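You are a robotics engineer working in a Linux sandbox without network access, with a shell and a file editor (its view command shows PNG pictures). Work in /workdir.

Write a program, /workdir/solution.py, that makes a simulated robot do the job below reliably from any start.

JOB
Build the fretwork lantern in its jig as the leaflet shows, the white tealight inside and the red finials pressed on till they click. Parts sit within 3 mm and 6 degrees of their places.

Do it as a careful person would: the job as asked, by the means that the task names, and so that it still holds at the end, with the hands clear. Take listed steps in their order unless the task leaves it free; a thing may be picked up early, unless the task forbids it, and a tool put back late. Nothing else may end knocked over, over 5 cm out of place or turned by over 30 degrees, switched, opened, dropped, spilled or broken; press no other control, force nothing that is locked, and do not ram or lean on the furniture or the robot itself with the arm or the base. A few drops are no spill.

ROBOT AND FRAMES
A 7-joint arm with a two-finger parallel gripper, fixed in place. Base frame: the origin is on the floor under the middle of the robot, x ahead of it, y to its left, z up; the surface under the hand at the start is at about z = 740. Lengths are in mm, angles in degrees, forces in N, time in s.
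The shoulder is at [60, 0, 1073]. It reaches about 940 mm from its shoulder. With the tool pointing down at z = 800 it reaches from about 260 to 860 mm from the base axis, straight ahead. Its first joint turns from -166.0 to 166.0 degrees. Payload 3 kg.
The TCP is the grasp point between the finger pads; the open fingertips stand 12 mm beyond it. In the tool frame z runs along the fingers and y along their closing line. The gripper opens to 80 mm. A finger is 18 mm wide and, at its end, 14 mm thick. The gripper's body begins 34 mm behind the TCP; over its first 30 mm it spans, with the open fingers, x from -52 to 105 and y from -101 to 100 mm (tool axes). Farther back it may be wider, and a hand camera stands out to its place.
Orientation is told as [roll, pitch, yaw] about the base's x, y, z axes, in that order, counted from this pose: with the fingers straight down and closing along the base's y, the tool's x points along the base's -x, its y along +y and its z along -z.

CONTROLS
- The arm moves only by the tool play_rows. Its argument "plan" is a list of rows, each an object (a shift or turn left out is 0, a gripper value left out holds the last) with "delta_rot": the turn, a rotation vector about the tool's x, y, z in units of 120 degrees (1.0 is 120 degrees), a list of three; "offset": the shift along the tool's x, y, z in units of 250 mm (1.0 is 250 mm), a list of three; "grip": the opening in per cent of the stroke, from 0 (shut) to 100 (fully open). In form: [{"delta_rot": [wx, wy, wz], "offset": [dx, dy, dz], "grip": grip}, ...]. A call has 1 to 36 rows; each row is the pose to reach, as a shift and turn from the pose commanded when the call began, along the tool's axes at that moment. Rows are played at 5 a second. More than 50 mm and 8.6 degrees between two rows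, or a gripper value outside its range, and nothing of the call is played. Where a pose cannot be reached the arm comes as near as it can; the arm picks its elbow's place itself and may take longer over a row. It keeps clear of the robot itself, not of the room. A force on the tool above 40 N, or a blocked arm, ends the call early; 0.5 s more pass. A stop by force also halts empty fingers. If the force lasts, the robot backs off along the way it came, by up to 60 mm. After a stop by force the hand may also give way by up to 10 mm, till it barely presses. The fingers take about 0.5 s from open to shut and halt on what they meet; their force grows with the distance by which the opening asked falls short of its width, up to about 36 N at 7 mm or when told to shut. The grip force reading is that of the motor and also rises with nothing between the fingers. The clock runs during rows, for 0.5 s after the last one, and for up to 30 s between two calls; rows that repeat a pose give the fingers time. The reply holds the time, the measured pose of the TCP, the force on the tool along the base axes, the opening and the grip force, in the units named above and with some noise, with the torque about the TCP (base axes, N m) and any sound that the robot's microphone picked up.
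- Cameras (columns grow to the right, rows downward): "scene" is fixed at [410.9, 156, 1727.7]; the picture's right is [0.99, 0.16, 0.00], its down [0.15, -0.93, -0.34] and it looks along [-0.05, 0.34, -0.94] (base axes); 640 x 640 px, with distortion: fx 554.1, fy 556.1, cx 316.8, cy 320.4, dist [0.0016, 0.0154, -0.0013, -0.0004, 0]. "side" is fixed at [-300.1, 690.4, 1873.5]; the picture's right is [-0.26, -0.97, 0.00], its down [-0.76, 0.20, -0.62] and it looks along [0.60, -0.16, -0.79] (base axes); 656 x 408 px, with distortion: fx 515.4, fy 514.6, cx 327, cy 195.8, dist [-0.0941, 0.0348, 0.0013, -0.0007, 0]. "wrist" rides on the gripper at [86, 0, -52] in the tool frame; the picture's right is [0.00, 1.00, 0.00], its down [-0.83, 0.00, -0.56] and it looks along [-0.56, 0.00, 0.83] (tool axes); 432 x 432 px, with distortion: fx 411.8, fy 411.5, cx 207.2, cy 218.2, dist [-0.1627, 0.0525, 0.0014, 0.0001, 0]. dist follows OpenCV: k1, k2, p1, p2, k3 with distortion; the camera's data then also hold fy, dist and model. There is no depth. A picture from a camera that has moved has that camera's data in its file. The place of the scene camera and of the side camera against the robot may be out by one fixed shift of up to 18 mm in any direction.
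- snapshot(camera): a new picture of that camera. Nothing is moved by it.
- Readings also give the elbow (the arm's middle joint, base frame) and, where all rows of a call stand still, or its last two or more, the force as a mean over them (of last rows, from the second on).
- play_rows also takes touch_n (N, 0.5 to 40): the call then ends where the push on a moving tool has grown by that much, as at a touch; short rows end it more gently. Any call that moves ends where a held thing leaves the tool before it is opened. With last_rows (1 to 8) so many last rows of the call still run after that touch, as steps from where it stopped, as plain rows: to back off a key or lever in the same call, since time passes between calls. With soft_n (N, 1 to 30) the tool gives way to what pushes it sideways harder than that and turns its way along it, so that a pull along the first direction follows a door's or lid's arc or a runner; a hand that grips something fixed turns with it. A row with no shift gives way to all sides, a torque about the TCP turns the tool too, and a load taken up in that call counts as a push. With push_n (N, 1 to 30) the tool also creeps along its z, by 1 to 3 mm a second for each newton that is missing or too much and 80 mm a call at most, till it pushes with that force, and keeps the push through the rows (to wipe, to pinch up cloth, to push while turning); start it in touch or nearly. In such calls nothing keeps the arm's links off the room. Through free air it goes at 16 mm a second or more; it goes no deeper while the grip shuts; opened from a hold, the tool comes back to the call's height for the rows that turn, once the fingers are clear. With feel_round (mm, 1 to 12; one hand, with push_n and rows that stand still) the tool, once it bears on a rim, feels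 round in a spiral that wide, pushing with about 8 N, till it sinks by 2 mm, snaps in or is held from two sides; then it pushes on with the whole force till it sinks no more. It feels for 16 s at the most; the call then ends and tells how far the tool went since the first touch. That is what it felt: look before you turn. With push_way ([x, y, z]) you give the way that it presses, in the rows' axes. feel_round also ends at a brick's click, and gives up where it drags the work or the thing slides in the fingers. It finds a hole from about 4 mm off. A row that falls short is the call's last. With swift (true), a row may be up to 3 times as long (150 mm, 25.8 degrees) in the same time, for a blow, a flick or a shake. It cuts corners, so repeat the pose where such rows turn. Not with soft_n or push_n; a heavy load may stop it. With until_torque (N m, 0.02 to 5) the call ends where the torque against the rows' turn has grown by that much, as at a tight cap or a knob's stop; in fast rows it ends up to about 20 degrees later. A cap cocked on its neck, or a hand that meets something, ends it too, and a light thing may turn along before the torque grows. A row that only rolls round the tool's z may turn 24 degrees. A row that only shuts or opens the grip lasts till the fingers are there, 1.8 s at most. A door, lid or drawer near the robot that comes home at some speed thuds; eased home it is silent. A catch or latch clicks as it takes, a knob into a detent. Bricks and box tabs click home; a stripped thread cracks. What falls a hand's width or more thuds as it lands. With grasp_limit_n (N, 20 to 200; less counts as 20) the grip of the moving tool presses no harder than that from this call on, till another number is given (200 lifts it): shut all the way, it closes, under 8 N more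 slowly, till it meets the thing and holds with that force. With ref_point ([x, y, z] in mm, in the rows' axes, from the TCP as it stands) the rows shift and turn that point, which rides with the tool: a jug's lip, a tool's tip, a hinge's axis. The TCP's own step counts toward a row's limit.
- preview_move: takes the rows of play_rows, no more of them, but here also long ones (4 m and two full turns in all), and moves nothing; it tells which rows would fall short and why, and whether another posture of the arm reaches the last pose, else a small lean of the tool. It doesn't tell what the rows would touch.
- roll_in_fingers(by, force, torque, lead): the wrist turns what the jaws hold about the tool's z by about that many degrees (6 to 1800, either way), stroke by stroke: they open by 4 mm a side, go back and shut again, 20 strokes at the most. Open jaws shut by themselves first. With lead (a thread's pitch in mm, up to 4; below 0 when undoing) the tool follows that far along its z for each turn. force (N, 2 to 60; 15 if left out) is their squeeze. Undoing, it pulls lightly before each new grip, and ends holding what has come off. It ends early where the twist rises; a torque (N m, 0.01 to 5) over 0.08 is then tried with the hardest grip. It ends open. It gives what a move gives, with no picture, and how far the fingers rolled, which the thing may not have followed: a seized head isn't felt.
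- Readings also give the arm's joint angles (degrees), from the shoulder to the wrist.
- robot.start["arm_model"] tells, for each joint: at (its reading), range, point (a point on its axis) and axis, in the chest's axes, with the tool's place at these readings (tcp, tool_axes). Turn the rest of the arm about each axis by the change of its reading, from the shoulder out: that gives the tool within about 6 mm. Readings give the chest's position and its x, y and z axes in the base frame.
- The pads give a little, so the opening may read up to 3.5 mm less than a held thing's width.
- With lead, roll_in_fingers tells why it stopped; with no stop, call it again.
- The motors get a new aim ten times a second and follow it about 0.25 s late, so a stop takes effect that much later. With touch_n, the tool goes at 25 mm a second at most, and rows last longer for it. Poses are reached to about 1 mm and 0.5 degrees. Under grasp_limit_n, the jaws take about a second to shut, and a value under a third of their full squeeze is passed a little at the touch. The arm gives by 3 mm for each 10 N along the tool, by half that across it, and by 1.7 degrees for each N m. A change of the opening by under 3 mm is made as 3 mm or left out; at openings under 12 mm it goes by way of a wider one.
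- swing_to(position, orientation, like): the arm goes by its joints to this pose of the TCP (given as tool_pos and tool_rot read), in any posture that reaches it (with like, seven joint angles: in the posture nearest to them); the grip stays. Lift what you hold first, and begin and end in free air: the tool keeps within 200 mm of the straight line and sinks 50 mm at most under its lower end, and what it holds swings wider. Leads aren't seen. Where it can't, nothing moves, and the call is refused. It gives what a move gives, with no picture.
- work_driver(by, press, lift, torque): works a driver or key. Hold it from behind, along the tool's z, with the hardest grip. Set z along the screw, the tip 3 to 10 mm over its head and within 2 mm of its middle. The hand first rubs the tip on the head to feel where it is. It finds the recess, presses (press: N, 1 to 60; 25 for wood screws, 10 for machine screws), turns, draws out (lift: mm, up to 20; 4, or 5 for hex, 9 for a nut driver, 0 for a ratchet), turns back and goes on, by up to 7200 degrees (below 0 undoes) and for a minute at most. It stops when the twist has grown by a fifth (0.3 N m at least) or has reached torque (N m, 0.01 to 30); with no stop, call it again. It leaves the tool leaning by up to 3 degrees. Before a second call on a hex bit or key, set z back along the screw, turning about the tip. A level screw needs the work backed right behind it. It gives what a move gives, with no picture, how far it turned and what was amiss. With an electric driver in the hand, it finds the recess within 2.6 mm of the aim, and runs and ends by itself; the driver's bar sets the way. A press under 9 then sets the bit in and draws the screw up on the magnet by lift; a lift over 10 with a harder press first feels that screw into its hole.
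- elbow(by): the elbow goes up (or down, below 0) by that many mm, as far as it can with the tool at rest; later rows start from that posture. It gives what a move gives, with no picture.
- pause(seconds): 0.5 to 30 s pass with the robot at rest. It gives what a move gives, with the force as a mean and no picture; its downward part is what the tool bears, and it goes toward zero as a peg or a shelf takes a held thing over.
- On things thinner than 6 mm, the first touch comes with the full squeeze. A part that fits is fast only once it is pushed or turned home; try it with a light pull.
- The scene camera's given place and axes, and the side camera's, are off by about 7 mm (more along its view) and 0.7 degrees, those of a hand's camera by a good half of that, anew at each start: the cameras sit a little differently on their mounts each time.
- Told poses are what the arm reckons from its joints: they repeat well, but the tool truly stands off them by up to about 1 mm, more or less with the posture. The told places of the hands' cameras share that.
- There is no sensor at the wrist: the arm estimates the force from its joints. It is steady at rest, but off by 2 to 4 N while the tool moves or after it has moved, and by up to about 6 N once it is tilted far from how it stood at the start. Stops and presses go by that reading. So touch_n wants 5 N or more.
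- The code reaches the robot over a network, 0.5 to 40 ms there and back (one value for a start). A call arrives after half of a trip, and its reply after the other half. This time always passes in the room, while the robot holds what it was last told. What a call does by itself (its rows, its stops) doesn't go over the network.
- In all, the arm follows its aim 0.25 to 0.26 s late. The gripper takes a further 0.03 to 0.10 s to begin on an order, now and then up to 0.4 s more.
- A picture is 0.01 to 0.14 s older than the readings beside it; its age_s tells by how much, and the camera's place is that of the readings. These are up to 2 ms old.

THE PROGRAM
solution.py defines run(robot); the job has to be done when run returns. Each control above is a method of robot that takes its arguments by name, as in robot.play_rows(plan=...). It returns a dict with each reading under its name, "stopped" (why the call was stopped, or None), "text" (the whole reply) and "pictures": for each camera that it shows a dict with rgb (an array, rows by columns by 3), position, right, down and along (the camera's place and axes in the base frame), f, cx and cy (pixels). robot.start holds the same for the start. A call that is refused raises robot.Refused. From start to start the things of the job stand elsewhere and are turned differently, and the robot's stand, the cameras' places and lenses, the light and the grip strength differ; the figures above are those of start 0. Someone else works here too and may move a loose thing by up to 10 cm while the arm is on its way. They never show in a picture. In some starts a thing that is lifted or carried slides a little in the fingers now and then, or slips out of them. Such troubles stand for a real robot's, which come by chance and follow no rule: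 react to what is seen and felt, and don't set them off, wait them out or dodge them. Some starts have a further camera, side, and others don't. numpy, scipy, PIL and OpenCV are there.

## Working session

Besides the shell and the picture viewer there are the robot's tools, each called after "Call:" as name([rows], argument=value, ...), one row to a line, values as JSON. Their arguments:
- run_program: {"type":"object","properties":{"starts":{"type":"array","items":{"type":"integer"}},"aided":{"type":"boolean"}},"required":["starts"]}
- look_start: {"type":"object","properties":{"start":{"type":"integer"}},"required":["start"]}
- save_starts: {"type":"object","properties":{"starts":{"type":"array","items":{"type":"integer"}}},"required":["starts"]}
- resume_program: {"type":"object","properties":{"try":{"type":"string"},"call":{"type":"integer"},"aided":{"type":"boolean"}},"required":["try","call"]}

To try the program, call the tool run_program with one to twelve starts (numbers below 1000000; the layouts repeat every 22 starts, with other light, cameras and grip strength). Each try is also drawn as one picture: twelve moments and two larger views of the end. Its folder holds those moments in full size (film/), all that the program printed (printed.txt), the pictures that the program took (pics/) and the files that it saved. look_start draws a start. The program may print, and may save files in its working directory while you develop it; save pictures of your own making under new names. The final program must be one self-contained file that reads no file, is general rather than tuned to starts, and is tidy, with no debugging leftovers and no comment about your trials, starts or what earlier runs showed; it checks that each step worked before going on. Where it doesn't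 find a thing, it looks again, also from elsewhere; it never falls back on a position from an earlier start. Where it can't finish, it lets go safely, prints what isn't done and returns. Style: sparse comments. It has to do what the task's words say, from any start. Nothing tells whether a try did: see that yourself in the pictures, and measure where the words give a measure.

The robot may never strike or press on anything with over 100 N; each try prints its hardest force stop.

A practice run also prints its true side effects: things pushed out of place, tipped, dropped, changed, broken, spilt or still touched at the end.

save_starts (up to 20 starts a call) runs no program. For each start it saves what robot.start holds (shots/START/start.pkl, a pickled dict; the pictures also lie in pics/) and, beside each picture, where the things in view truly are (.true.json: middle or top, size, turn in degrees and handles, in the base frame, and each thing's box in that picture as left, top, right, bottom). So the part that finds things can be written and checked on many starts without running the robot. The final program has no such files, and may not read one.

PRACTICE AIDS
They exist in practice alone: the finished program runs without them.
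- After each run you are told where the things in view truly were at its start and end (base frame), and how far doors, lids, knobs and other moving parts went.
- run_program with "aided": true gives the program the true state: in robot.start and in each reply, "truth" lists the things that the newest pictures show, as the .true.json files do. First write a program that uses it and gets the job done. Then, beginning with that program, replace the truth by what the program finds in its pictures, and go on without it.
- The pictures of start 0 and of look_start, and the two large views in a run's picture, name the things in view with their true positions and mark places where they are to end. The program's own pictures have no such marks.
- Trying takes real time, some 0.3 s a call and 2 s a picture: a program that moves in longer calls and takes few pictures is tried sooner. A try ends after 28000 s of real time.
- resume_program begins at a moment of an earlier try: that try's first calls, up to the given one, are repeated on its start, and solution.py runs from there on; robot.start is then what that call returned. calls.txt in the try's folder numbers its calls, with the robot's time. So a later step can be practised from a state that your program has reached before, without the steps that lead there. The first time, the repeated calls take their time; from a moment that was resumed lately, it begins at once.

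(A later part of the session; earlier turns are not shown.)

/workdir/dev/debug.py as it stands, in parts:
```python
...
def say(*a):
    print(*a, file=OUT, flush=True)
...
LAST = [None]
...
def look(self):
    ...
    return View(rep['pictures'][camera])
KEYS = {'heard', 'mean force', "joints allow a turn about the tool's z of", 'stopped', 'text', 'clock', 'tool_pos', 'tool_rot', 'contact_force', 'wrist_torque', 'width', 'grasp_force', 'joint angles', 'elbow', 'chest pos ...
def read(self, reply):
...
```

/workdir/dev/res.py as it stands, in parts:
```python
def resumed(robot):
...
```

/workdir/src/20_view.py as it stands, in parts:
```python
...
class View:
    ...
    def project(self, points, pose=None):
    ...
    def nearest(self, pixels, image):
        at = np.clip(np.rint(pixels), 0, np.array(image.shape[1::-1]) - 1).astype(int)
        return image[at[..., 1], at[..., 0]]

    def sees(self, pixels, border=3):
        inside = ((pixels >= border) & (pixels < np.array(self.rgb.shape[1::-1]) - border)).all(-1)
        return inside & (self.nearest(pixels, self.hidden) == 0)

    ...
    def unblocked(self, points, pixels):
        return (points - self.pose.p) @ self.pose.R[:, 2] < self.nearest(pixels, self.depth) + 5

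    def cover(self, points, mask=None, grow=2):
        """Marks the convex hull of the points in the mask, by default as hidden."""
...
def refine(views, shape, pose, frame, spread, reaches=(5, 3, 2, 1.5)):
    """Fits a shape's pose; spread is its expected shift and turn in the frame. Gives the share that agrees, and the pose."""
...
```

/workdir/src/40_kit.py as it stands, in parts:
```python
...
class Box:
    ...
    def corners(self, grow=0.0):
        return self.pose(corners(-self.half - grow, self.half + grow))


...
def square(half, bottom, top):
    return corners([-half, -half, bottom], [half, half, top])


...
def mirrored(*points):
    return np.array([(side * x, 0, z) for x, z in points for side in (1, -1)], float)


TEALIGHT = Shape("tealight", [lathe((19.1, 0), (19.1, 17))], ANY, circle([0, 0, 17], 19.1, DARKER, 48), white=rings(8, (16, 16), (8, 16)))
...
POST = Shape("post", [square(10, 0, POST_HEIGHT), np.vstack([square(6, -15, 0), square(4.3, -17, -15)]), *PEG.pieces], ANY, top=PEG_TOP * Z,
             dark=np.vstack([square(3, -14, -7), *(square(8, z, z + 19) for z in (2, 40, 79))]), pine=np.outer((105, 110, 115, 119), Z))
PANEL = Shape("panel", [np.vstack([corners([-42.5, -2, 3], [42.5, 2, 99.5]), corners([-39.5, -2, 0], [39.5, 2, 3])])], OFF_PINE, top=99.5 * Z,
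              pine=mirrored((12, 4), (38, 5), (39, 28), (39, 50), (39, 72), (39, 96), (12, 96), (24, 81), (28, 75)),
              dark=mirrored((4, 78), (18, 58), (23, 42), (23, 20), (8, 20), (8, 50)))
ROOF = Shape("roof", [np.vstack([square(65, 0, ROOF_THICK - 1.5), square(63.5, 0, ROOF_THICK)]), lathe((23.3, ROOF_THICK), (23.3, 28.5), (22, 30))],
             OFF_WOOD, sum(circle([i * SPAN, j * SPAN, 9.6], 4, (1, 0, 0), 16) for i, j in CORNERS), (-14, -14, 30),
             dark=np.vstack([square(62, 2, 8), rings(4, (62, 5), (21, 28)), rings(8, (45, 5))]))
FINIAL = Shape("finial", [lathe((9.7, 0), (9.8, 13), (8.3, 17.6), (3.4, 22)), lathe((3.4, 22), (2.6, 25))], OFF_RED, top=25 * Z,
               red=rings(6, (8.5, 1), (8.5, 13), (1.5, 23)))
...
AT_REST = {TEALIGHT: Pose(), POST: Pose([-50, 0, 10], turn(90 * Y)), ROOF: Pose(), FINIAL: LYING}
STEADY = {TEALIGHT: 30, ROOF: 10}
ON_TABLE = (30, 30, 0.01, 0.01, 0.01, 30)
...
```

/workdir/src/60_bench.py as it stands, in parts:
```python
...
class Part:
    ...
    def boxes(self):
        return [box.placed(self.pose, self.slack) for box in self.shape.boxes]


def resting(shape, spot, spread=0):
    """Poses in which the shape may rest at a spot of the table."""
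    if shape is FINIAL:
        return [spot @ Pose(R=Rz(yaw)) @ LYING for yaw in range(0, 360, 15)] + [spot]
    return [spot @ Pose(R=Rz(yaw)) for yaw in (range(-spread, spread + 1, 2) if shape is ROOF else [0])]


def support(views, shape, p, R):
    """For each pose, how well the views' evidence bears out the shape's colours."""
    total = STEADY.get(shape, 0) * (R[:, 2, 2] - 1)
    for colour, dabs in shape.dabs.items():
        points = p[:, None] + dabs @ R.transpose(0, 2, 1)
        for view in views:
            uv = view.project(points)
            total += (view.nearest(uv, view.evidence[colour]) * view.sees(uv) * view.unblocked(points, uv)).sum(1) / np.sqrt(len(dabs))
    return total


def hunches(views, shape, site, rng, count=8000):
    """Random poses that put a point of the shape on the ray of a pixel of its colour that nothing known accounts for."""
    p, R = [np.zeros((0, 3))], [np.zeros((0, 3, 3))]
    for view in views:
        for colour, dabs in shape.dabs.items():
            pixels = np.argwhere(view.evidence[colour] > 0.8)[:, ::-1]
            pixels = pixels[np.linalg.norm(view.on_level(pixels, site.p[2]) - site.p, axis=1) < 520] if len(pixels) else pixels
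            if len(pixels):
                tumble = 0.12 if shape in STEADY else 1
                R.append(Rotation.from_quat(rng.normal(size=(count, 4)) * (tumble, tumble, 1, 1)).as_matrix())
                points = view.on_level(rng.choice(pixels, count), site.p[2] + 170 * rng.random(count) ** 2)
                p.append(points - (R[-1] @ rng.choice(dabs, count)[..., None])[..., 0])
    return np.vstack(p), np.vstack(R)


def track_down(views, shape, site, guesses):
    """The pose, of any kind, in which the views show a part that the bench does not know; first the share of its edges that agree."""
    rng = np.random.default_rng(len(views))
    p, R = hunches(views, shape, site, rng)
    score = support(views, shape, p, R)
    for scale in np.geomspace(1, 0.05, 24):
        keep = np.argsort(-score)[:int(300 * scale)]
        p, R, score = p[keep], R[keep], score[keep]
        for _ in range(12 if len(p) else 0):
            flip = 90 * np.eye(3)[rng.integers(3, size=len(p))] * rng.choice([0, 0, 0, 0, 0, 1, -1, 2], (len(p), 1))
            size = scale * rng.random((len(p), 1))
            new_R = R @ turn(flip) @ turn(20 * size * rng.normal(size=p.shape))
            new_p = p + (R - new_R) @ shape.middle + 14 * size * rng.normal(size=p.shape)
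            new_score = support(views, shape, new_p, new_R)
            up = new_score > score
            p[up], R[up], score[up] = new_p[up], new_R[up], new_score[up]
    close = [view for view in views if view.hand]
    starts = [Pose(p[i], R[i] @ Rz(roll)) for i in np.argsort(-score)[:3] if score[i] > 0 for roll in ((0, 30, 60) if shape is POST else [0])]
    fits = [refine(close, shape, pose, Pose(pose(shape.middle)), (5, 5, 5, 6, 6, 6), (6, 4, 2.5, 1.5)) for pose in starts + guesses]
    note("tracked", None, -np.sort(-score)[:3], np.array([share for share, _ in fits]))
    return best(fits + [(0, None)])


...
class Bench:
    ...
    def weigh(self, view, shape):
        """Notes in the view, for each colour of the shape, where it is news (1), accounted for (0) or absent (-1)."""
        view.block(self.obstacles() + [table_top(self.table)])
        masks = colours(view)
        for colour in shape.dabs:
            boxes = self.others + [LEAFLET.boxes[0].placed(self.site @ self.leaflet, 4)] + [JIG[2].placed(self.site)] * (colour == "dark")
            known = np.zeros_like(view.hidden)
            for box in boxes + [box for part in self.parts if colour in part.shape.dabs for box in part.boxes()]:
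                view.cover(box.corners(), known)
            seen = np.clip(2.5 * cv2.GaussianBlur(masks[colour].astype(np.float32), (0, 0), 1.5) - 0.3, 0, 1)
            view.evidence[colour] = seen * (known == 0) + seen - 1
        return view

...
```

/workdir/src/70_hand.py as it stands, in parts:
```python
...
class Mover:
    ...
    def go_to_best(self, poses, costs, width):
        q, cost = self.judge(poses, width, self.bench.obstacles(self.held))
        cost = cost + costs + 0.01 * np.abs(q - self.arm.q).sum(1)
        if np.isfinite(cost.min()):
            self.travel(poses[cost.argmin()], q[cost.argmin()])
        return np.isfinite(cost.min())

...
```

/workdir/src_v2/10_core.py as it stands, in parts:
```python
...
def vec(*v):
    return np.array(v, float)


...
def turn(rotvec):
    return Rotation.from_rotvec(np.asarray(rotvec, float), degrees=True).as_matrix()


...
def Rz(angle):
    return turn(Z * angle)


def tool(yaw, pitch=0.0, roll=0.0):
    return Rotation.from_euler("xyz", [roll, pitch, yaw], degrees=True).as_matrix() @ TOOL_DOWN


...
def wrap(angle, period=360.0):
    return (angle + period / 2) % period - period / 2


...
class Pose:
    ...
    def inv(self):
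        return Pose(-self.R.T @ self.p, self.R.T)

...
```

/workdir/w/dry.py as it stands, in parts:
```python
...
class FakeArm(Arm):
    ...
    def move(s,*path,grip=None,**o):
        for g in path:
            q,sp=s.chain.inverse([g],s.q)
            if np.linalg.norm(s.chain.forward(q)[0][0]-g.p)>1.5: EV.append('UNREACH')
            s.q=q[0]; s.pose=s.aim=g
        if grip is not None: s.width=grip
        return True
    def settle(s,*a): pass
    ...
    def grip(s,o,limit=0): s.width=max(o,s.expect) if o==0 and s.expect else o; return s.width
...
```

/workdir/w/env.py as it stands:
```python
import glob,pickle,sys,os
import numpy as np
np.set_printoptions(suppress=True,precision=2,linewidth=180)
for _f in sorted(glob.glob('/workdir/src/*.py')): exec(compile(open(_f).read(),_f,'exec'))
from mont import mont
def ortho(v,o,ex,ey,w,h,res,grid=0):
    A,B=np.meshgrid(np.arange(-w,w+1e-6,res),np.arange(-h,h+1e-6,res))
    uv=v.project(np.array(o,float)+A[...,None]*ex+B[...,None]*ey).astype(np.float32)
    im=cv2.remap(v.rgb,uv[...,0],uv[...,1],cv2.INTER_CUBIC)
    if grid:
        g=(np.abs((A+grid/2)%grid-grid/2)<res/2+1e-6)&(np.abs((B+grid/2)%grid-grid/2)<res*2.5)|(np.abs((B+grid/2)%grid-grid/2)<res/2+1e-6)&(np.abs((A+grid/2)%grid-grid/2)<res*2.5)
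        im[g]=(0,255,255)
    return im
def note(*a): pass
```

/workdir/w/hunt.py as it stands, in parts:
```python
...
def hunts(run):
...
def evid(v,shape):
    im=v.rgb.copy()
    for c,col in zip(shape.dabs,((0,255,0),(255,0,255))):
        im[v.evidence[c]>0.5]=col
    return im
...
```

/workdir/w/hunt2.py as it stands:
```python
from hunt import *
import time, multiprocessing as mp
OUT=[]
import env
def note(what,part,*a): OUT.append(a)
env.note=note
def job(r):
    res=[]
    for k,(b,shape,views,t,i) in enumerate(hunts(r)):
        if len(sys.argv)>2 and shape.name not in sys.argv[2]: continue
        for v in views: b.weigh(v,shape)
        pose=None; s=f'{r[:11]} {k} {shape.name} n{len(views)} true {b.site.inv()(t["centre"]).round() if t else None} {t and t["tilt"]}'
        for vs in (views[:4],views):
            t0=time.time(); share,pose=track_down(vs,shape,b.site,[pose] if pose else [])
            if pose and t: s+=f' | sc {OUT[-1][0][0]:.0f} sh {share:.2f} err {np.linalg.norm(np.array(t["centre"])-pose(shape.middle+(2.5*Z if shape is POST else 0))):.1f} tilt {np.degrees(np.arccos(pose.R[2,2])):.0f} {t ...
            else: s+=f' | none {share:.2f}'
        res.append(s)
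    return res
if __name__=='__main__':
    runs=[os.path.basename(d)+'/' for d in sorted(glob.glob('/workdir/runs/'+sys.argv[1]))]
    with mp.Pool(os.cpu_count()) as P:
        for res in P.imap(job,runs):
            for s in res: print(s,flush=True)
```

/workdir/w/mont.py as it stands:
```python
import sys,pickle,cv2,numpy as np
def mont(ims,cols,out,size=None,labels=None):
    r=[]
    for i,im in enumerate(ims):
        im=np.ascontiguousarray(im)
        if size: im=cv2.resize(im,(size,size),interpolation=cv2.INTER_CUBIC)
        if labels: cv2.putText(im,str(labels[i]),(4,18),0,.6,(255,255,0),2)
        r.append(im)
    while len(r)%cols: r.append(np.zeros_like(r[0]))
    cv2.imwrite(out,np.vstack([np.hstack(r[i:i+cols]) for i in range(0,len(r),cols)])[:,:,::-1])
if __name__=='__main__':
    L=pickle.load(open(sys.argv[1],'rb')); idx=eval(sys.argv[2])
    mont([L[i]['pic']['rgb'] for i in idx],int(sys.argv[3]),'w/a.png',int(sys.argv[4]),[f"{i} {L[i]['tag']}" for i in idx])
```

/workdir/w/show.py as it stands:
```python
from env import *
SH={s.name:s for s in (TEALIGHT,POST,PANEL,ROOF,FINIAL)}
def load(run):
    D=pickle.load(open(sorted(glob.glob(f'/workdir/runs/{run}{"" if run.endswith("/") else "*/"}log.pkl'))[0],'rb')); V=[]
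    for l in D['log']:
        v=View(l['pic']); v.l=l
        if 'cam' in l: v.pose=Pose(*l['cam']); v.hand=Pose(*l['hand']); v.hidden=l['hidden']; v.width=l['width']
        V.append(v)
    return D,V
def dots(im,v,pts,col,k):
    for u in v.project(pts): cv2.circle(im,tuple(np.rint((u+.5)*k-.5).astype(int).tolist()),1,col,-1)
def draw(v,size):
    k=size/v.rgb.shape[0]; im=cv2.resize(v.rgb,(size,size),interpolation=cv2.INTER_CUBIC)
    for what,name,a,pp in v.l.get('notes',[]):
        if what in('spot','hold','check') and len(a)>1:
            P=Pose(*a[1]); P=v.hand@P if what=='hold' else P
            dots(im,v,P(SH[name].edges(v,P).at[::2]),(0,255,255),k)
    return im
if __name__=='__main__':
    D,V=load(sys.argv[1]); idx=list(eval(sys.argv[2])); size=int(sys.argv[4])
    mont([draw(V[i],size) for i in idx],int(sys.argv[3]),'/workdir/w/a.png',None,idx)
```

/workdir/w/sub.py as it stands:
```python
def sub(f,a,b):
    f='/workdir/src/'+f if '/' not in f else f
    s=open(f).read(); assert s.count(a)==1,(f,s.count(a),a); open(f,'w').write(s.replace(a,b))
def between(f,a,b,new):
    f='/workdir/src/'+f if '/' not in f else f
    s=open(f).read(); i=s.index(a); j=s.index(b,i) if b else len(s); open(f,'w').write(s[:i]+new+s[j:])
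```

```bash
cd /workdir && cut -c1-190 $(ls -d runs/*/ | tail -1)notes.txt
```

```text
 313.4    >> None {'taken': ''} None z 1060.3 F [ 0.4 -0.3  1.3] w 10.0
 313.4    >> None {'taken': ''} None z 1059.8 F [ 0.4 -0.3  1.3] w 10.0
above tcp [-168.9  295.8   35.4] F [-1.4  0.5  0.6] w 44.0 (array([-169.7,  296. ,    1.6]), 90, -90) None
touch tcp [-168.9  295.8   16.2] F [-1.3  0.1  3. ] w 44.0 (array([-169.7,  296. ,    1.6]), 90, -90) stopped in row 12: the force on the tool
 322.2    >> stopped in row 7: the force on the tool passed its limit at 40 N (the readings are from af {'stops so far': '1, the hardest at 40 N'} None z 756.2 F [-1.2 -0.5  5.1] w 44.0
dragged tcp [-197.6  253.1   15.9] F [-1.2 -0.5  5.1] w 44.0 (array([-174.7,  289. ,    1.6]), 90, -90) stopped in row 7: the force on the tool 
 324.3    >> None {'stops so far': '1, the hardest at 40 N'} None z 756.3 F [-3.2 -4.3 20.7] w 43.9
turned tcp [-196.3  253.7   15.9] F [-3.19 -4.31 20.7 ] w 43.9 (array([-176.7,  289. ,    1.6]), 90, -88) None
 325.0    >> stopped in row 1: the force on the tool passed its limit at 40 N (the readings are from af {'stops so far': '2, the hardest at 40 N'} None z 756.6 F [0.  0.9 0.1] w 44.0
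back tcp [-197.1  253.1   16.2] F [-0.   0.9  0.1] w 44.0 (array([-176.7,  289. ,    1.6]), 90, -88) stopped in row 1: the force on the tool 
 325.8    >> None {'stops so far': '2, the hardest at 40 N'} None z 796.4 F [-0.7  0.6 -0.1] w 44.0
 326.9    >> None {'stops so far': '2, the hardest at 40 N'} None z 796.5 F [-1.1  0.7  0. ] w 20.1
lifted tcp [-196.8  252.8   56.1] F [-1.1  0.7  0. ] w 20.1 (array([-176.7,  289. ,    1.6]), 90, -88) None
 328.5    >> None {'stops so far': '2, the hardest at 40 N'} None z 783.5 F [ 0.4 -0.5  2. ] w 20.1
 329.4    >> None {'stops so far': '2, the hardest at 40 N'} None z 783.6 F [ 0.5 -0.4  2.1] w 20.1
 331.1    >> None {'stops so far': '2, the hardest at 40 N'} None z 753.8 F [ 0.6 -0.1  3. ] w 20.1
down tcp [-258.1  296.1   13.4] F [ 0.6 -0.1  3. ] w 20.1 (array([-176.7,  289. ,    1.6]), 90, -88) None
 334.7    >> stopped in row 15: the force on the tool changed by as much as was asked; the commanded po {'stops so far': '2, the hardest at 40 N'} None z 753.1 F [-3.1  0.8  1. ] w 19.6
pushed tcp [-234.2  295.7   12.8] F [-3.1   0.79  1.  ] w 19.6 (array([-160.7,  288. ,    1.6]), 90, -90) stopped in row 15: the force on the tool
r 100.22662323851493
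 336.0    >> None {'stops so far': '2, the hardest at 40 N'} None z 770.9 F [-5.3 -1.5  0.2] w 19.4
theta 10 tcp [-232.5  296.    30.6] F [-5.3  -1.51  0.2 ] w 19.4 (array([-159.7,  289. ,   10.6]), 80, -90) None
 337.4    >> None {'stops so far': '2, the hardest at 40 N'} None z 787.7 F [-5.6 -1.3  1.4] w 19.4
theta 20 tcp [-228.4  296.3   47.4] F [-5.6  -1.31  1.4 ] w 19.4 (array([-157.7,  289. ,   18.6]), 70, -90) None
 338.7    >> None {'stops so far': '2, the hardest at 40 N'} None z 801.3 F [-3.7  0.3  3.7] w 19.4
theta 30 tcp [-223.2  296.5   60.9] F [-3.7   0.29  3.7 ] w 19.4 (array([-154.7,  289.1,   26.6]), 59, -90) None
 340.0    >> None {'stops so far': '2, the hardest at 40 N'} None z 813.7 F [-3.7 -1.8  2.7] w 19.7
theta 40 tcp [-213.5  296.6   73.4] F [-3.7  -1.81  2.7 ] w 19.7 (array([-149.7,  289.1,   33.6]), 49, -90) None
 341.4    >> None {'stops so far': '2, the hardest at 40 N'} None z 823.1 F [-4.5 -0.5  4.5] w 19.7
theta 50 tcp [-201.4  296.2   82.7] F [-4.5  -0.51  4.5 ] w 19.7 (array([-143.7,  289.1,   39.6]), 39, -90) None
 342.8    >> None {'stops so far': '2, the hardest at 40 N'} None z 829.4 F [-2.3 -0.5  4. ] w 20.1
theta 60 tcp [-188.3  296.3   89. ] F [-2.3  -0.51  4.  ] w 20.1 (array([-137.7,  289.1,   43.6]), 30, -90) None
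 344.3    >> None {'stops so far': '2, the hardest at 40 N'} None z 833.3 F [-0.2 -0.6  1.2] w 20.1
theta 70 tcp [-172.4  295.6   92.9] F [-0.2 -0.6  1.2] w 20.1 (array([-165.7,  288. ,    1.6]), 90, -90) None
 345.8    >> None {'stops so far': '2, the hardest at 40 N'} None z 835.1 F [-1.1  0.2  0.7] w 20.1
theta 80 tcp [-155.3  296.7   94.7] F [-1.1  0.2  0.7] w 20.1 (array([-165.7,  288. ,    1.6]), 90, -90) None
 347.1    >> None {'stops so far': '2, the hardest at 40 N'} None z 837.3 F [-1.2 -0.5  0.2] w 20.1
out 3 tcp [-155.5  295.9   96.9] F [-1.2 -0.5  0.2] w 20.1 (array([-165.7,  288. ,    1.6]), 90, -90) None
 348.4    >> None {'stops so far': '2, the hardest at 40 N'} None z 840.8 F [-1.3 -0.6  0.3] w 20.1
out 6 tcp [-156.3  296.2  100.5] F [-1.3 -0.6  0.3] w 20.1 (array([-165.7,  288. ,    1.6]), 90, -90) None
 349.6    >> None {'stops so far': '2, the hardest at 40 N'} None z 843.3 F [-2.1 -0.4  0.8] w 20.1
out 9 tcp [-157.2  296.5  103. ] F [-2.1 -0.4  0.8] w 20.1 (array([-165.7,  288. ,    1.6]), 90, -90) None
```

```bash
cd /workdir && cat > w/h3.py <<'EOF'
from hunt import *
ims=[]
for run,k,idx in eval(sys.argv[1]):
    b,shape,views,t,i=hunts(run)[k]; print(run,t and (b.site.inv()(t['centre']).round(),t['tilt'],round(wrap(t['yaw']-b.site.yaw))))
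    for j in idx:
        v=views[j]; b.weigh(v,shape); im=evid(v,shape) if len(sys.argv)>2 else v.rgb
        c=v.project(t['centre']) if t else v.centre; h=90 if v.hand is None else 150
        c=np.clip(np.rint(c).astype(int),h,np.array(im.shape[1::-1])-h); ims.append(im[c[1]-h:c[1]+h,c[0]-h:c[0]+h])
mont(ims,4,'/workdir/w/a.png',380)
EOF
python3 w/h3.py "[('019_start1/',0,(0,1,2,3)),('019_start16/',1,(0,1,2,3)),('019_start14/',0,(0,1,2,3)),('019_start13/',0,(0,1,2,3))]"
```

```text
019_start1/ (array([-33.,  33.,  73.]), 0, -90)
019_start16/ (array([-51.,   9., 150.]), 25, -89)
019_start14/ (array([10.,  2., 55.]), 50, 179)
019_start13/ (array([ 20., 123.,  25.]), 90, -135)
```

View /workdir/w/a.png

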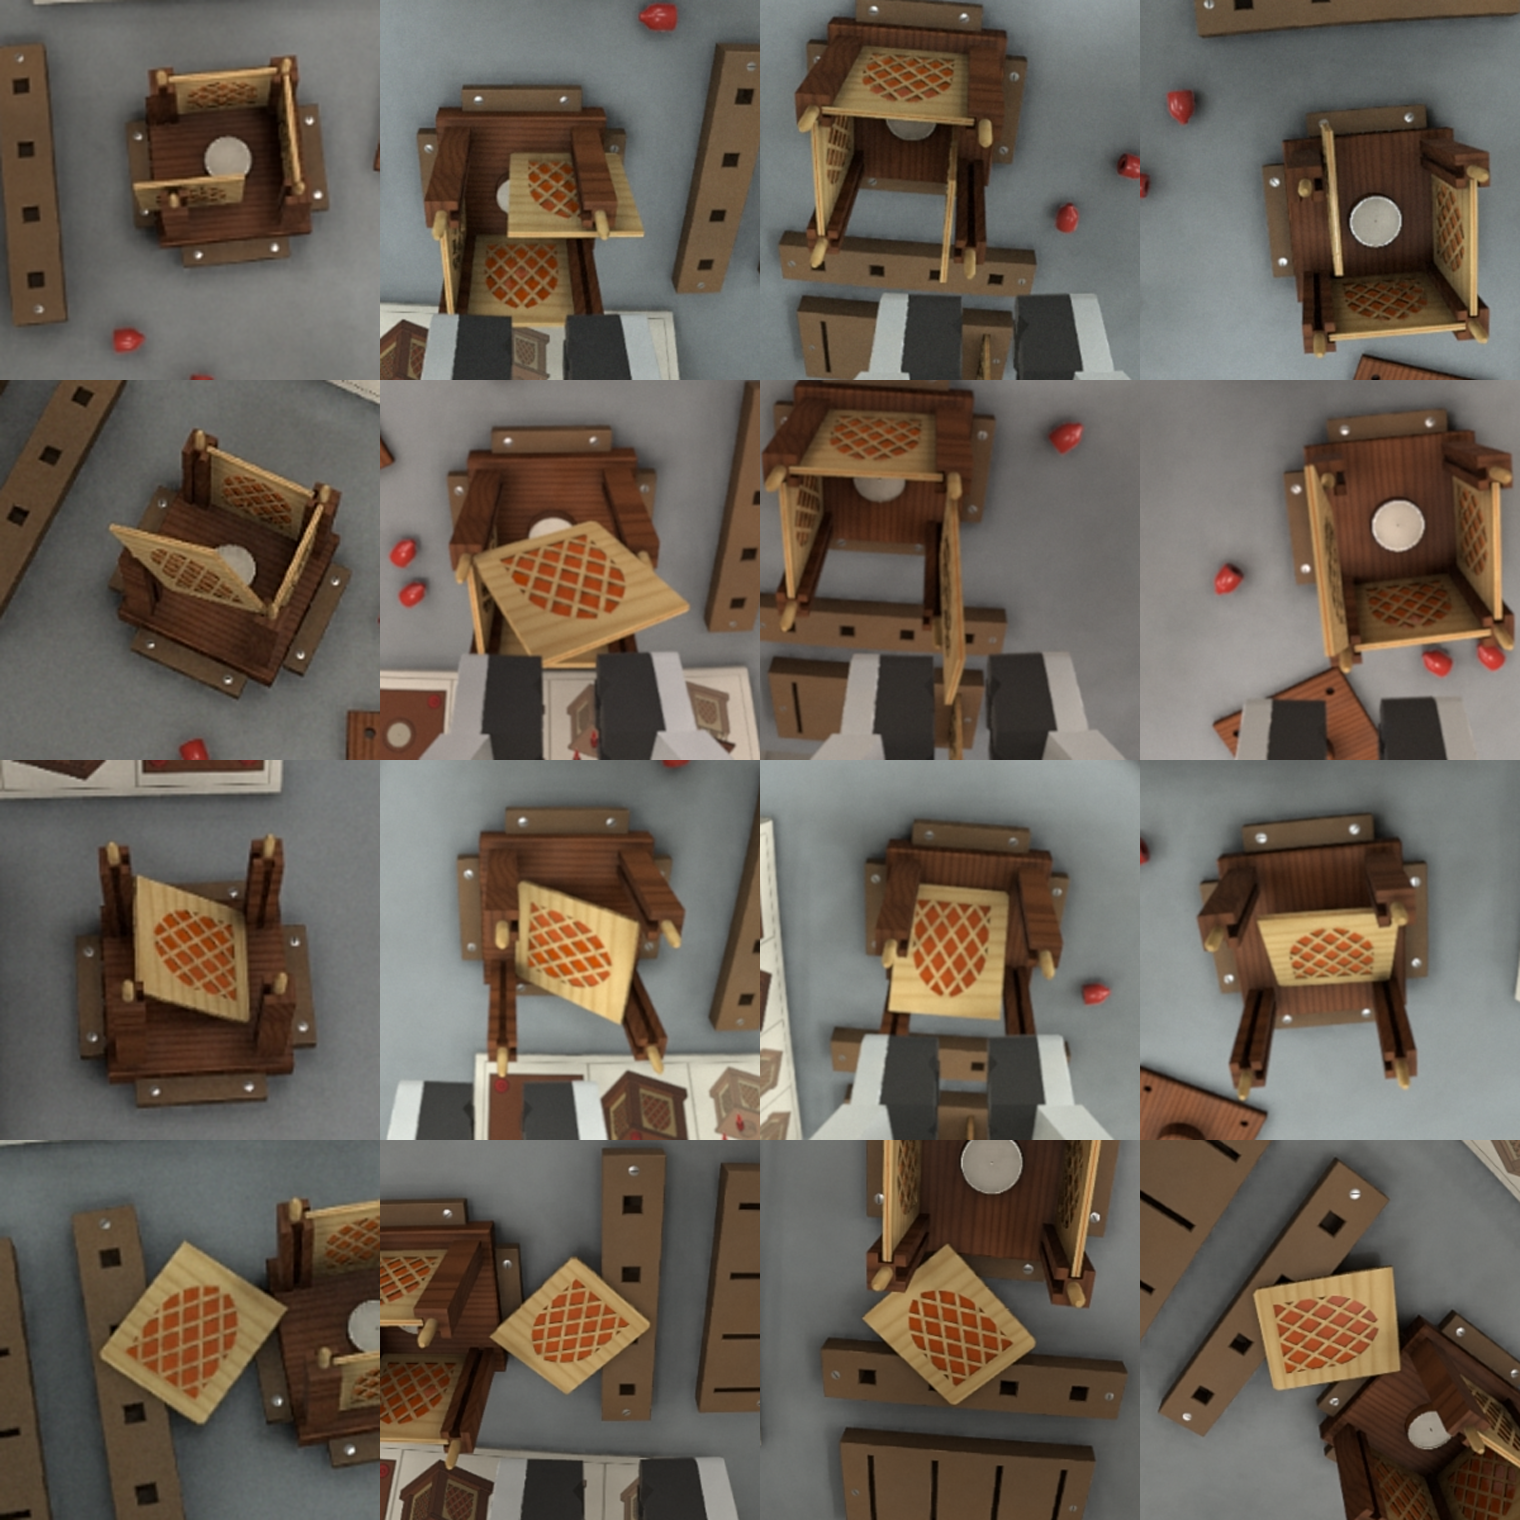

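```bash
cd /workdir && cat > w/h4.py <<'EOF'
from hunt import *
import env
env.note=lambda w,p,*a: print('   ',*a)
ims=[]
for run,k,R0 in (('019_start1/',0,[Rz(90)]),('019_start16/',1,[Rz(90)@turn(a*Y) for a in (25,-25)])):
    b,shape,views,t,i=hunts(run)[k]
    for v in views: b.weigh(v,shape)
    for R in R0:
        R=b.site.R@R; g=Pose(np.array(t['centre'])-R@shape.middle,R)
        sh,P=refine(views[1:4],shape,g,Pose(g(shape.middle)),(5,5,5,6,6,6),(6,4,2.5,1.5))
        print(run,round(sh,2),[support([v],shape,P.p[None],P.R[None]).round(1)[0] for v in views])
    sh,P=track_down(views[:4],shape,b.site,[])
    ims+=[evid(v,shape) for v in views[:4]]
mont(ims,4,'/workdir/w/a.png',400)
EOF
python3 w/h4.py
```

```text
019_start1/ 0.86 [np.float64(0.8), np.float64(2.1), np.float64(-0.2), np.float64(-0.7), np.float64(0.2), np.float64(0.2), np.float64(1.8), np.float64(1.4)]
    [3.75 3.75 3.73] [0.46 0.33 0.41]
019_start16/ 0.89 [np.float64(-0.5), np.float64(-0.4), np.float64(-2.3), np.float64(-2.5), np.float64(0.0), np.float64(0.0), np.float64(0.0), np.float64(0.0)]
019_start16/ 0.29 [np.float64(-0.6), np.float64(-1.1), np.float64(-2.0), np.float64(-2.8), np.float64(0.0), np.float64(0.0), np.float64(0.0), np.float64(0.0)]
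    [0.76 0.28 0.24] [0. 0. 0.]
```

View /workdir/w/a.png

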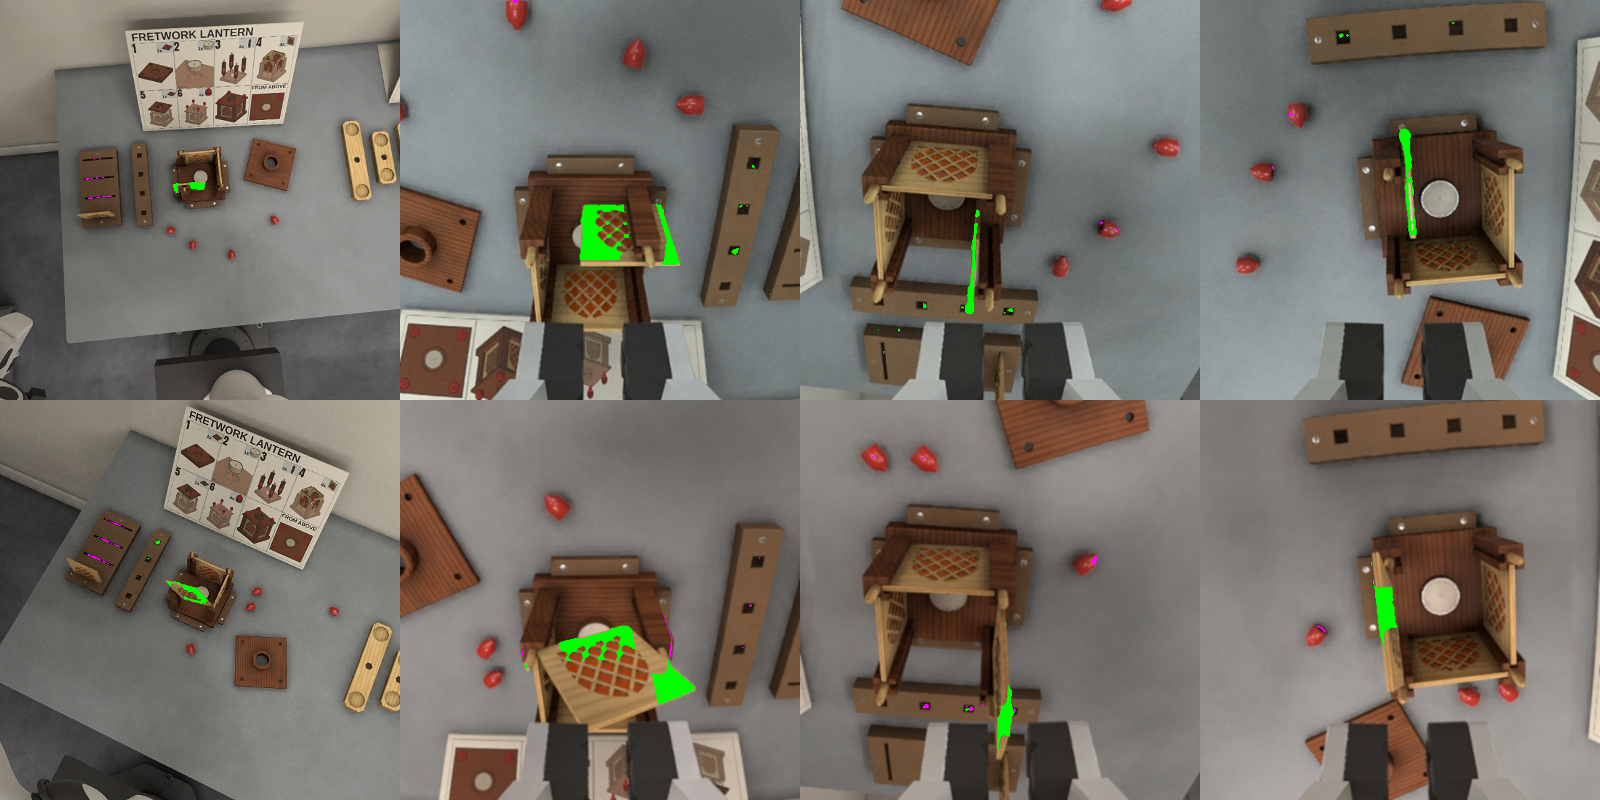

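```bash
cd /workdir && cat > dev/f1.py <<'EOF'
def _run(robot):
    b, part = resumed(robot); arm, site = b.arm, b.bench.site
    def tell(what):
        arm.look()
        t = min([x for x in LAST[0] if 'panel' in x['name']], key=lambda x: np.linalg.norm(np.array(x['centre']) - arm.pose.p), default=None)
        say(what, 'tcp', site.inv()(arm.pose.p).round(1), 'F', site.R.T @ arm.force, 'w', arm.width, t and (site.inv()(t['centre']).round(1), t['tilt'], round(wrap(t['yaw'] - site.yaw))), arm.stopped and arm.stopped[:40])
    foot, n, L = site([-110, 296, 0]), -site.R[:, 0], 99.5
    for trial, (lean, pre, end, side) in enumerate([(12, 0.5, 90, 90), (0, 1.2, 90, 90), (20, 1.2, 91, 90), (12, 0.5, 90, 0)]):
        arm.grip(0)
        def at(theta, roll, R0, r):
            R = turn(np.cross(Z, n) * roll) @ R0; s, c = np.sin(np.radians(theta)), np.cos(np.radians(theta))
            tip = vec(0, -np.sign(R0[:, 1] @ n) * 14, 12) if side else vec(-np.sign(R0[:, 0] @ n) * 9, 0, 12)
            return Pose(foot + n * (2.5 * s + r * c) + Z * (r * s + 1.3 * c) - R @ tip, R)
        b.go_to_best([at(0, 0, tool(site.yaw + y), L + 45) + 30 * Z for y in (side, side - 180)], 0, 0); R0 = arm.aim.R
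        arm.move(at(0, 0, R0, L + 45), step=5, touch_n=7); arm.settle(at(0, 0, R0, L + 45))
        arm.move(at(0, 0, R0, L - 8), step=2, touch_n=7); tell('pushed')
        r = L + (arm.pose.p - at(0, 0, R0, L).p) @ n; say('r', r)
        P = lambda u: at(u, np.interp(u, (50, 90), (0, -lean)), R0, r - np.interp(u, (60, 90), (1.5, pre)))
        arm.move(*[P(u) for u in np.arange(2.5, 61, 2.5)]); tell('60')
        arm.move(*[P(u) for u in np.arange(62.5, 81, 2.5)]); tell('80')
        arm.move(*[P(u) for u in np.linspace(82, end, 6)], rest=2); tell('end')
        arm.move(arm.aim + 6 * Z, step=1); tell('lift')
        arm.move(arm.aim + 40 * Z); tell('clear')
        # knock it over outward
        arm.move(Pose(foot - 25 * n + 150 * Z, R0)); arm.move(Pose(foot - 25 * n + 100 * Z, R0), touch_n=7); arm.move(Pose(foot + 30 * n + 100 * Z, R0), step=4); arm.move(arm.aim + 40 * Z); tell('knocked')
EOF
sed -i "s/'arm_model', 'truth'}/'arm_model', 'truth', 'taken', 'stops so far'}/" dev/debug.py
./mk dev/res.py dev/f1.py
```

```text
1601 solution.py
```

Call:
resume_program(try="runs/019_start15", call=279, aided=true)

```text
start 15: the program ran to its end; ended at 441 s after 90 calls; force stops 0; side effects: none; picture: runs/021_start15/film.png
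truly, at the start (base frame, mm): white tealight middle [682.0, -179.0, 748.0], turned 43.0 degrees; lantern roof middle [483.0, -147.0, 755.0], turned 171.0 degrees; grooved post middle [581.0, 160.0, 815.0], turned -90.0 degrees; fretwork panel middle [581.0, 280.0, 794.0], turned -90.0 degrees; grooved post middle [637.0, 160.0, 815.0], turned 0.0 degrees; fretwork panel middle [637.0, 280.0, 794.0], turned -90.0 degrees; grooved post middle [693.0, 160.0, 815.0], turned 0.0 degrees; fretwork panel middle [693.0, 280.0, 794.0], turned -90.0 degrees; grooved post middle [749.0, 160.0, 815.0], turned -90.0 degrees; fretwork panel middle [749.0, 280.0, 794.0], turned -90.0 degrees; red finial middle [810.0, 221.0, 750.0], turned -119.0 degrees; red finial middle [803.0, -188.0, 750.0], turned 99.0 degrees; red finial middle [649.0, -317.0, 750.0], turned 28.0 degrees; red finial middle [577.0, -251.0, 750.0], turned -111.0 degrees; lantern base middle [665.0, -10.0, 751.0], turned -90.0 degrees
truly, at the end (base frame, mm): white tealight middle [665.0, -10.0, 763.0], turned 67.0 degrees; lantern roof middle [483.0, -147.0, 755.0], turned 171.0 degrees; grooved post middle [617.0, 39.0, 814.0], turned -90.0 degrees; fretwork panel middle [505.0, 284.0, 742.0], turned -90.0 degrees; grooved post middle [713.0, 38.0, 814.0], turned 179.0 degrees; fretwork panel middle [617.0, -9.0, 812.0], turned -90.0 degrees; grooved post middle [617.0, -58.0, 814.0], turned 0.0 degrees; fretwork panel middle [713.0, -10.0, 812.0], turned -90.0 degrees; grooved post middle [713.0, -58.0, 814.0], turned 90.0 degrees; fretwork panel middle [665.0, -58.0, 812.0], turned 180.0 degrees; red finial middle [810.0, 221.0, 750.0], turned -119.0 degrees; red finial middle [803.0, -188.0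, 750.0], turned 99.0 degrees; red finial middle [649.0, -317.0, 750.0], turned 28.0 degrees; red finial middle [577.0, -251.0, 750.0], turned -111.0 degrees; lantern base middle [665.0, -10.0, 751.0], turned -90.0 degrees
clock 440.6 real 33
```

```bash
cd /workdir && cut -c1-150 $(ls -d runs/*/ | tail -1)notes.txt
```

```text
pushed tcp [-223.   296.6   13.7] F [-2.4  -0.91  0.1 ] w 0.0 (array([-160.7,  297. ,    1.6]), 90, -90) stopped in row 26: the force on the tool
r 99.03993550679941
60 tcp [-174.2  295.7  100. ] F [-3.3   0.09  5.9 ] w 0.0 (array([-136.7,  296.1,   43.6]), 30, -90) None
80 tcp [-141.7  295.7  112.2] F [-1.4  1.9  2.4] w 0.0 (array([-121.7,  296.1,   48.6]), 10, -90) None
end tcp [-123.8  295.4  113.9] F [-1.2  1.3 -0.2] w 0.0 (array([-113.7,  295.2,   49.6]), 1, -90) None
lift tcp [-123.7  295.3  119.4] F [-0.1 -0.2 -0.4] w 0.0 (array([-112.7,  295.2,   49.6]), 0, -90) None
clear tcp [-124.5  295.   159.1] F [-1.1  0.7 -1.6] w 0.0 (array([-112.7,  295.2,   49.6]), 0, -90) None
knocked tcp [-140.7  295.2  139.3] F [-0.9  0.9  0.3] w 0.0 (array([-167.7,  295. ,    1.6]), 90, -90) None
pushed tcp [-223.   296.9   13.1] F [-2.7  -0.81  1.5 ] w 0.0 (array([-160.7,  296. ,    1.6]), 90, -90) stopped in row 26: the force on the tool
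r 99.03968984218153
60 tcp [-175.4  295.8   99.1] F [-3.7   0.19  5.4 ] w 0.0 (array([-136.7,  295.1,   43.6]), 30, -90) None
80 tcp [-142.8  296.   110.3] F [-1.1  0.8  5.1] w 0.0 (array([-120.7,  295.1,   48.6]), 9, -90) None
end tcp [-126.   295.7  111.7] F [-2.1  1.8  5.3] w 0.0 (array([-112.7,  295.2,   49.6]), 1, -90) None
lift tcp [-125.7  295.5  116.1] F [-1.7 -0.  -0.6] w 0.0 (array([-112.7,  294.2,   49.6]), 0, -90) None
clear tcp [-126.4  295.8  156.1] F [-0.4  2.  -0.1] w 0.0 (array([-112.7,  294.2,   49.6]), 0, -90) None
knocked tcp [-139.7  296.4  140.4] F [ 1.3 -0.6 -0.2] w 0.0 (array([-167.7,  294. ,    1.6]), 90, -90) None
pushed tcp [-223.3  295.6   13.5] F [-3.5  -0.91 -0.3 ] w 0.0 (array([-160.7,  294. ,    1.6]), 90, -90) stopped in row 26: the force on the tool
r 99.33543031151133
60 tcp [-174.2  296.   100.3] F [-5.7   1.29  5.  ] w 0.0 (array([-136.7,  295.1,   43.6]), 30, -90) None
80 tcp [-139.2  296.   113.5] F [-3.4   0.09  4.5 ] w 0.0 (array([-120.7,  295.1,   48.6]), 9, -90) None
end tcp [-119.3  296.2  115.5] F [-3.01  2.29  3.1 ] w 0.0 (array([-111.7,  295.2,   49.6]), 2, -90) None
lift tcp [-119.5  295.7  119.6] F [-2.2   1.49 -0.3 ] w 0.0 (array([-113.7,  295.2,   49.6]), 0, -90) None
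clear tcp [-119.8  295.8  160. ] F [-1.   0.4  1.6] w 0.0 (array([-113.7,  295.2,   49.6]), 0, -90) None
knocked tcp [-139.8  296.3  140. ] F [-0.8 -1.6  1.3] w 0.0 (array([-167.7,  294. ,    1.6]), 90, -90) None
pushed tcp [-218.7  296.    13.1] F [-1.6  0.3  1.4] w 0.0 (array([-160.7,  294. ,    1.6]), 90, -90) stopped in row 26: the force on the tool
r 99.73496289845207
60 tcp [-169.7  295.7   99. ] F [-1.3 -0.6  0.6] w 0.0 (array([-160.7,  294. ,    1.6]), 90, -90) None
80 tcp [-137.5  295.2  111.4] F [-1.8  1.1  0.8] w 0.0 (array([-160.7,  294. ,    1.6]), 90, -90) None
end tcp [-119.   295.5  113.3] F [-1.6  0.8  0.7] w 0.0 (array([-160.7,  294. ,    1.6]), 90, -90) None
lift tcp [-119.3  295.1  119.8] F [-1.3 -0.  -0.1] w 0.0 (array([-160.7,  294. ,    1.6]), 90, -90) None
clear tcp [-119.5  295.5  159.6] F [-1.4  0.5  0.6] w 0.0 (array([-160.7,  294. ,    1.6]), 90, -90) None
knocked tcp [-140.6  295.2  139.9] F [-2.4   0.89  0.1 ] w 0.0 (array([-160.7,  294. ,    1.6]), 90, -90) None
```

```bash
cd /workdir && rm -rf src_v3 && cp -r src src_v3 && cd w && python3 - <<'EOF'
from sub import *
# ---- finder
sub('40_kit.py','''dark=np.vstack([square(3, -14, -7), *(square(8, z, z + 19) for z in (2, 40, 79))]), pine=np.outer((105, 110, 115, 119), Z))''',
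'''dark=np.vstack([square(3, -14, -7), *(square(8, z, z + 19) for z in (2, 40, 79))]), pine=np.outer(range(104, 121, 2), Z))''')
sub('40_kit.py','dark=mirrored((4, 78), (18, 58), (23, 42), (23, 20), (8, 20), (8, 50)))','dark=mirrored((4, 78), (23, 20), (8, 20)))')
sub('60_bench.py','''            total += (view.nearest(uv, view.evidence[colour]) * view.sees(uv) * view.unblocked(points, uv)).sum(1) / np.sqrt(len(dabs))
    return total''','''            total += np.where(view.sees(uv) & view.unblocked(points, uv), view.nearest(uv, view.evidence[colour]), -0.1).sum(1)
    return total''')
sub('40_kit.py','STEADY = {TEALIGHT: 30, ROOF: 10}','STEADY = {TEALIGHT: 120, ROOF: 25}')
sub('60_bench.py','''            for box in boxes + [box for part in self.parts if colour in part.shape.dabs for box in part.boxes()]:
                view.cover(box.corners(), known)
''','''            for part in self.parts:
                dabs = part.shape.dabs.get(colour, ())
                boxes += [Box(dabs.min(0) - 4, dabs.max(0) + 4, part.pose)] if len(dabs) else []
            for box in boxes:
                view.cover(box.corners(), known)
''')
sub('60_bench.py','''    starts = [Pose(p[i], R[i] @ Rz(roll)) for i in np.argsort(-score)[:3] if score[i] > 0 for roll in ((0, 30, 60) if shape is POST else [0])]
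''','''    starts = [Pose(p[i], R[i] @ Rz(roll)) for i in np.argsort(-score)[:3] if score[i] > 0 for roll in ((0, 30, 60) if shape is POST else [0])]
    if starts and shape is FINIAL:
        starts = resting(FINIAL, Pose(starts[0](shape.middle) - 10 * Z))[::3]
''')
sub('60_bench.py','site.p[2] + 170 * rng.random(count) ** 2','site.p[2] + 200 * rng.random(count) ** 2')
EOF
cd ..; OMP_NUM_THREADS=1 python3 w/hunt2.py '01[89]_*' 'panel finial roof post' 2>&1 | cut -c1-150
```

```text
018_start0/ 1 post n8 true [120. 114.  10.] 90 | sc 122 sh 0.92 err 0.8 tilt 90 4s | sc 169 sh 0.93 err 0.9 tilt 90 15s
018_start0/ 2 post n8 true [34. 19. 32.] 90 | sc 73 sh 0.87 err 1.2 tilt 90 4s | sc 140 sh 0.88 err 0.8 tilt 90 16s
018_start0/ 3 post n8 true [ 83. 171.  75.] 0 | sc 87 sh 0.92 err 1.4 tilt 0 5s | sc 210 sh 0.93 err 1.5 tilt 0 15s
018_start0/ 4 post n8 true [49. 48. 74.] 0 | sc 71 sh 0.90 err 1.0 tilt 0 5s | sc 140 sh 0.88 err 0.9 tilt 0 16s
018_start13 0 post n8 true [132.  61.  27.] 72 | sc 76 sh 0.71 err 12.7 tilt 72 5s | sc 104 sh 0.90 err 0.5 tilt 72 14s
018_start13 1 post n8 true [-175.    6.   11.] 90 | sc 153 sh 0.97 err 0.7 tilt 90 5s | sc 314 sh 0.97 err 0.6 tilt 90 14s
018_start13 2 post n8 true [-171.  -86.   11.] 90 | sc 144 sh 0.98 err 0.6 tilt 90 4s | sc 307 sh 0.97 err 0.5 tilt 90 15s
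018_start13 3 post n8 true [  5. -28.  41.] 102 | sc 43 sh 0.84 err 0.7 tilt 102 6s | sc 94 sh 0.84 err 0.9 tilt 102 18s
018_start13 4 post n8 true [38. 77. 82.] 0 | sc 130 sh 0.87 err 0.5 tilt 0 6s | sc 271 sh 0.84 err 0.5 tilt 0 17s
018_start14 1 post n8 true [131.   6.  43.] 70 | sc 77 sh 0.92 err 0.5 tilt 69 3s | sc 112 sh 0.89 err 0.6 tilt 69 10s
018_start15 1 post n8 true [ 84. 170.  74.] 0 | sc 108 sh 0.93 err 0.6 tilt 0 4s | sc 164 sh 0.89 err 0.5 tilt 0 15s
018_start15 2 post n8 true [ 28. 170.  74.] 0 | sc 105 sh 0.91 err 0.7 tilt 0 5s | sc 242 sh 0.89 err 0.5 tilt 0 16s
018_start15 3 post n8 true [ 31. 120.   9.] 90 | sc 148 sh 0.96 err 1.6 tilt 90 4s | sc 283 sh 0.91 err 0.9 tilt 90 20s
018_start16 0 post n8 true [76. 17. 81.] 0 | sc 135 sh 0.84 err 0.7 tilt 0 4s | sc 247 sh 0.84 err 0.4 tilt 0 14s
018_start16 1 post n8 true [ 27. 171.  75.] 0 | sc 121 sh 0.90 err 0.9 tilt 0 5s | sc 251 sh 0.88 err 0.9 tilt 0 16s
018_start16 2 post n8 true [-25. 111.  10.] 90 | sc 158 sh 0.97 err 0.9 tilt 90 5s | sc 299 sh 0.97 err 0.6 tilt 90 17s
018_start3/ 1 post n8 true [  6. 107.  11.] 90 | sc 150 sh 0.94 err 0.3 tilt 90 4s | sc 289 sh 0.90 err 0.4 tilt 90 16s
019_start1/ 0 panel n8 true [-33.  33.  73.] 0 | sc 32 sh 0.86 err 0.6 tilt 0 2s | sc 85 sh 0.71 err 0.8 tilt 0 9s
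019_start12 0 post n8 true [148. -63.  10.] 90 | sc 82 sh 0.93 err 0.8 tilt 90 4s | sc 146 sh 0.90 err 0.6 tilt 90 14s
019_start13 0 panel n8 true [ 20. 123.  25.] 90 | sc 96 sh 0.93 err 0.7 tilt 90 2s | sc 175 sh 0.90 err 0.9 tilt 90 8s
019_start14 0 panel n8 true [10.  2. 55.] 50 | sc 67 sh 0.94 err 0.5 tilt 51 2s | sc 128 sh 0.93 err 0.4 tilt 51 7s
019_start15 0 panel n8 true [-170.  296.    2.] 90 | sc 93 sh 1.00 err 1.4 tilt 90 2s | sc 183 sh 0.92 err 1.2 tilt 90 8s
019_start16 0 panel n8 true [ 28. 292.  64.] 16 | sc 64 sh 0.91 err 0.9 tilt 16 2s | sc 118 sh 0.93 err 1.2 tilt 16 7s
019_start16 1 panel n8 true [-51.   9. 150.] 25 | sc 26 sh 0.78 err 0.3 tilt 157 2s | sc 19 sh 0.87 err 0.7 tilt 155 7s
019_start17 0 finial n8 true [  39. -217.   10.] 100 | none 0.00 | none 0.00
019_start17 1 roof n8 true [  17. -170.   27.] 11 | sc 95 sh 0.82 err 9.5 tilt 12 2s | sc 192 sh 0.79 err 9.9 tilt 11 5s
019_start17 2 finial n4 true [  39. -217.   10.] 100 | none 0.00 | none 0.00
019_start19 0 panel n8 true [129. -24.   2.] 90 | sc 89 sh 0.96 err 2.0 tilt 90 2s | sc 140 sh 0.96 err 1.8 tilt 90 7s
019_start2/ 0 roof n8 true [ -23. -105.   63.] 55 | sc 39 sh 0.49 err 22.4 tilt 54 2s | sc 123 sh 0.77 err 10.5 tilt 55 5s
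019_start21 0 panel n8 true [ 83. 288.  55.] 3 | sc 53 sh 0.96 err 1.3 tilt 2 2s | sc 101 sh 0.97 err 1.1 tilt 2 7s
019_start21 1 panel n8 true [-149.  296.   16.] 105 | sc 94 sh 0.99 err 1.1 tilt 106 3s | sc 190 sh 0.92 err 0.9 tilt 106 9s
019_start3/ 0 panel n8 true [ 98. 304.  25.] 90 | sc 80 sh 0.98 err 3.4 tilt 92 4s | sc 171 sh 0.98 err 1.9 tilt 90 7s
019_start5/ 0 finial n8 true [-166. -136.   10.] 90 | sc 3 sh 0.56 err 13.3 tilt 90 1s | sc 8 sh 0.43 err 1.6 tilt 91 4s
019_start5/ 1 roof n8 true [-202.  -61.   15.] 180 | sc 90 sh 0.76 err 9.5 tilt 0 2s | sc 187 sh 0.76 err 9.8 tilt 1 5s
019_start5/ 2 finial n8 true [-166. -136.   10.] 90 | sc 14 sh 1.00 err 1.3 tilt 91 1s | sc 30 sh 0.99 err 1.2 tilt 93 6s
019_start5/ 3 roof n8 true [-202.  -61.   15.] 180 | sc 91 sh 0.76 err 9.4 tilt 0 2s | sc 187 sh 0.73 err 9.8 tilt 0 5s
019_start5/ 4 roof n8 true [-202.  -61.   15.] 180 | sc 89 sh 0.78 err 9.7 tilt 1 2s | sc 183 sh 0.76 err 10.0 tilt 1 6s
019_start5/ 5 roof n8 true [-202.  -61.   15.] 180 | sc 91 sh 0.83 err 9.6 tilt 1 1s | sc 185 sh 0.74 err 10.1 tilt 1 5s
019_start5/ 6 roof n8 true [-202.  -61.   15.] 180 | sc 91 sh 0.82 err 9.8 tilt 1 1s | sc 186 sh 0.77 err 9.8 tilt 1 5s
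019_start5/ 7 roof n8 true [-202.  -61.   15.] 180 | sc 91 sh 0.78 err 9.8 tilt 1 1s | sc 186 sh 0.74 err 9.9 tilt 1 5s
```

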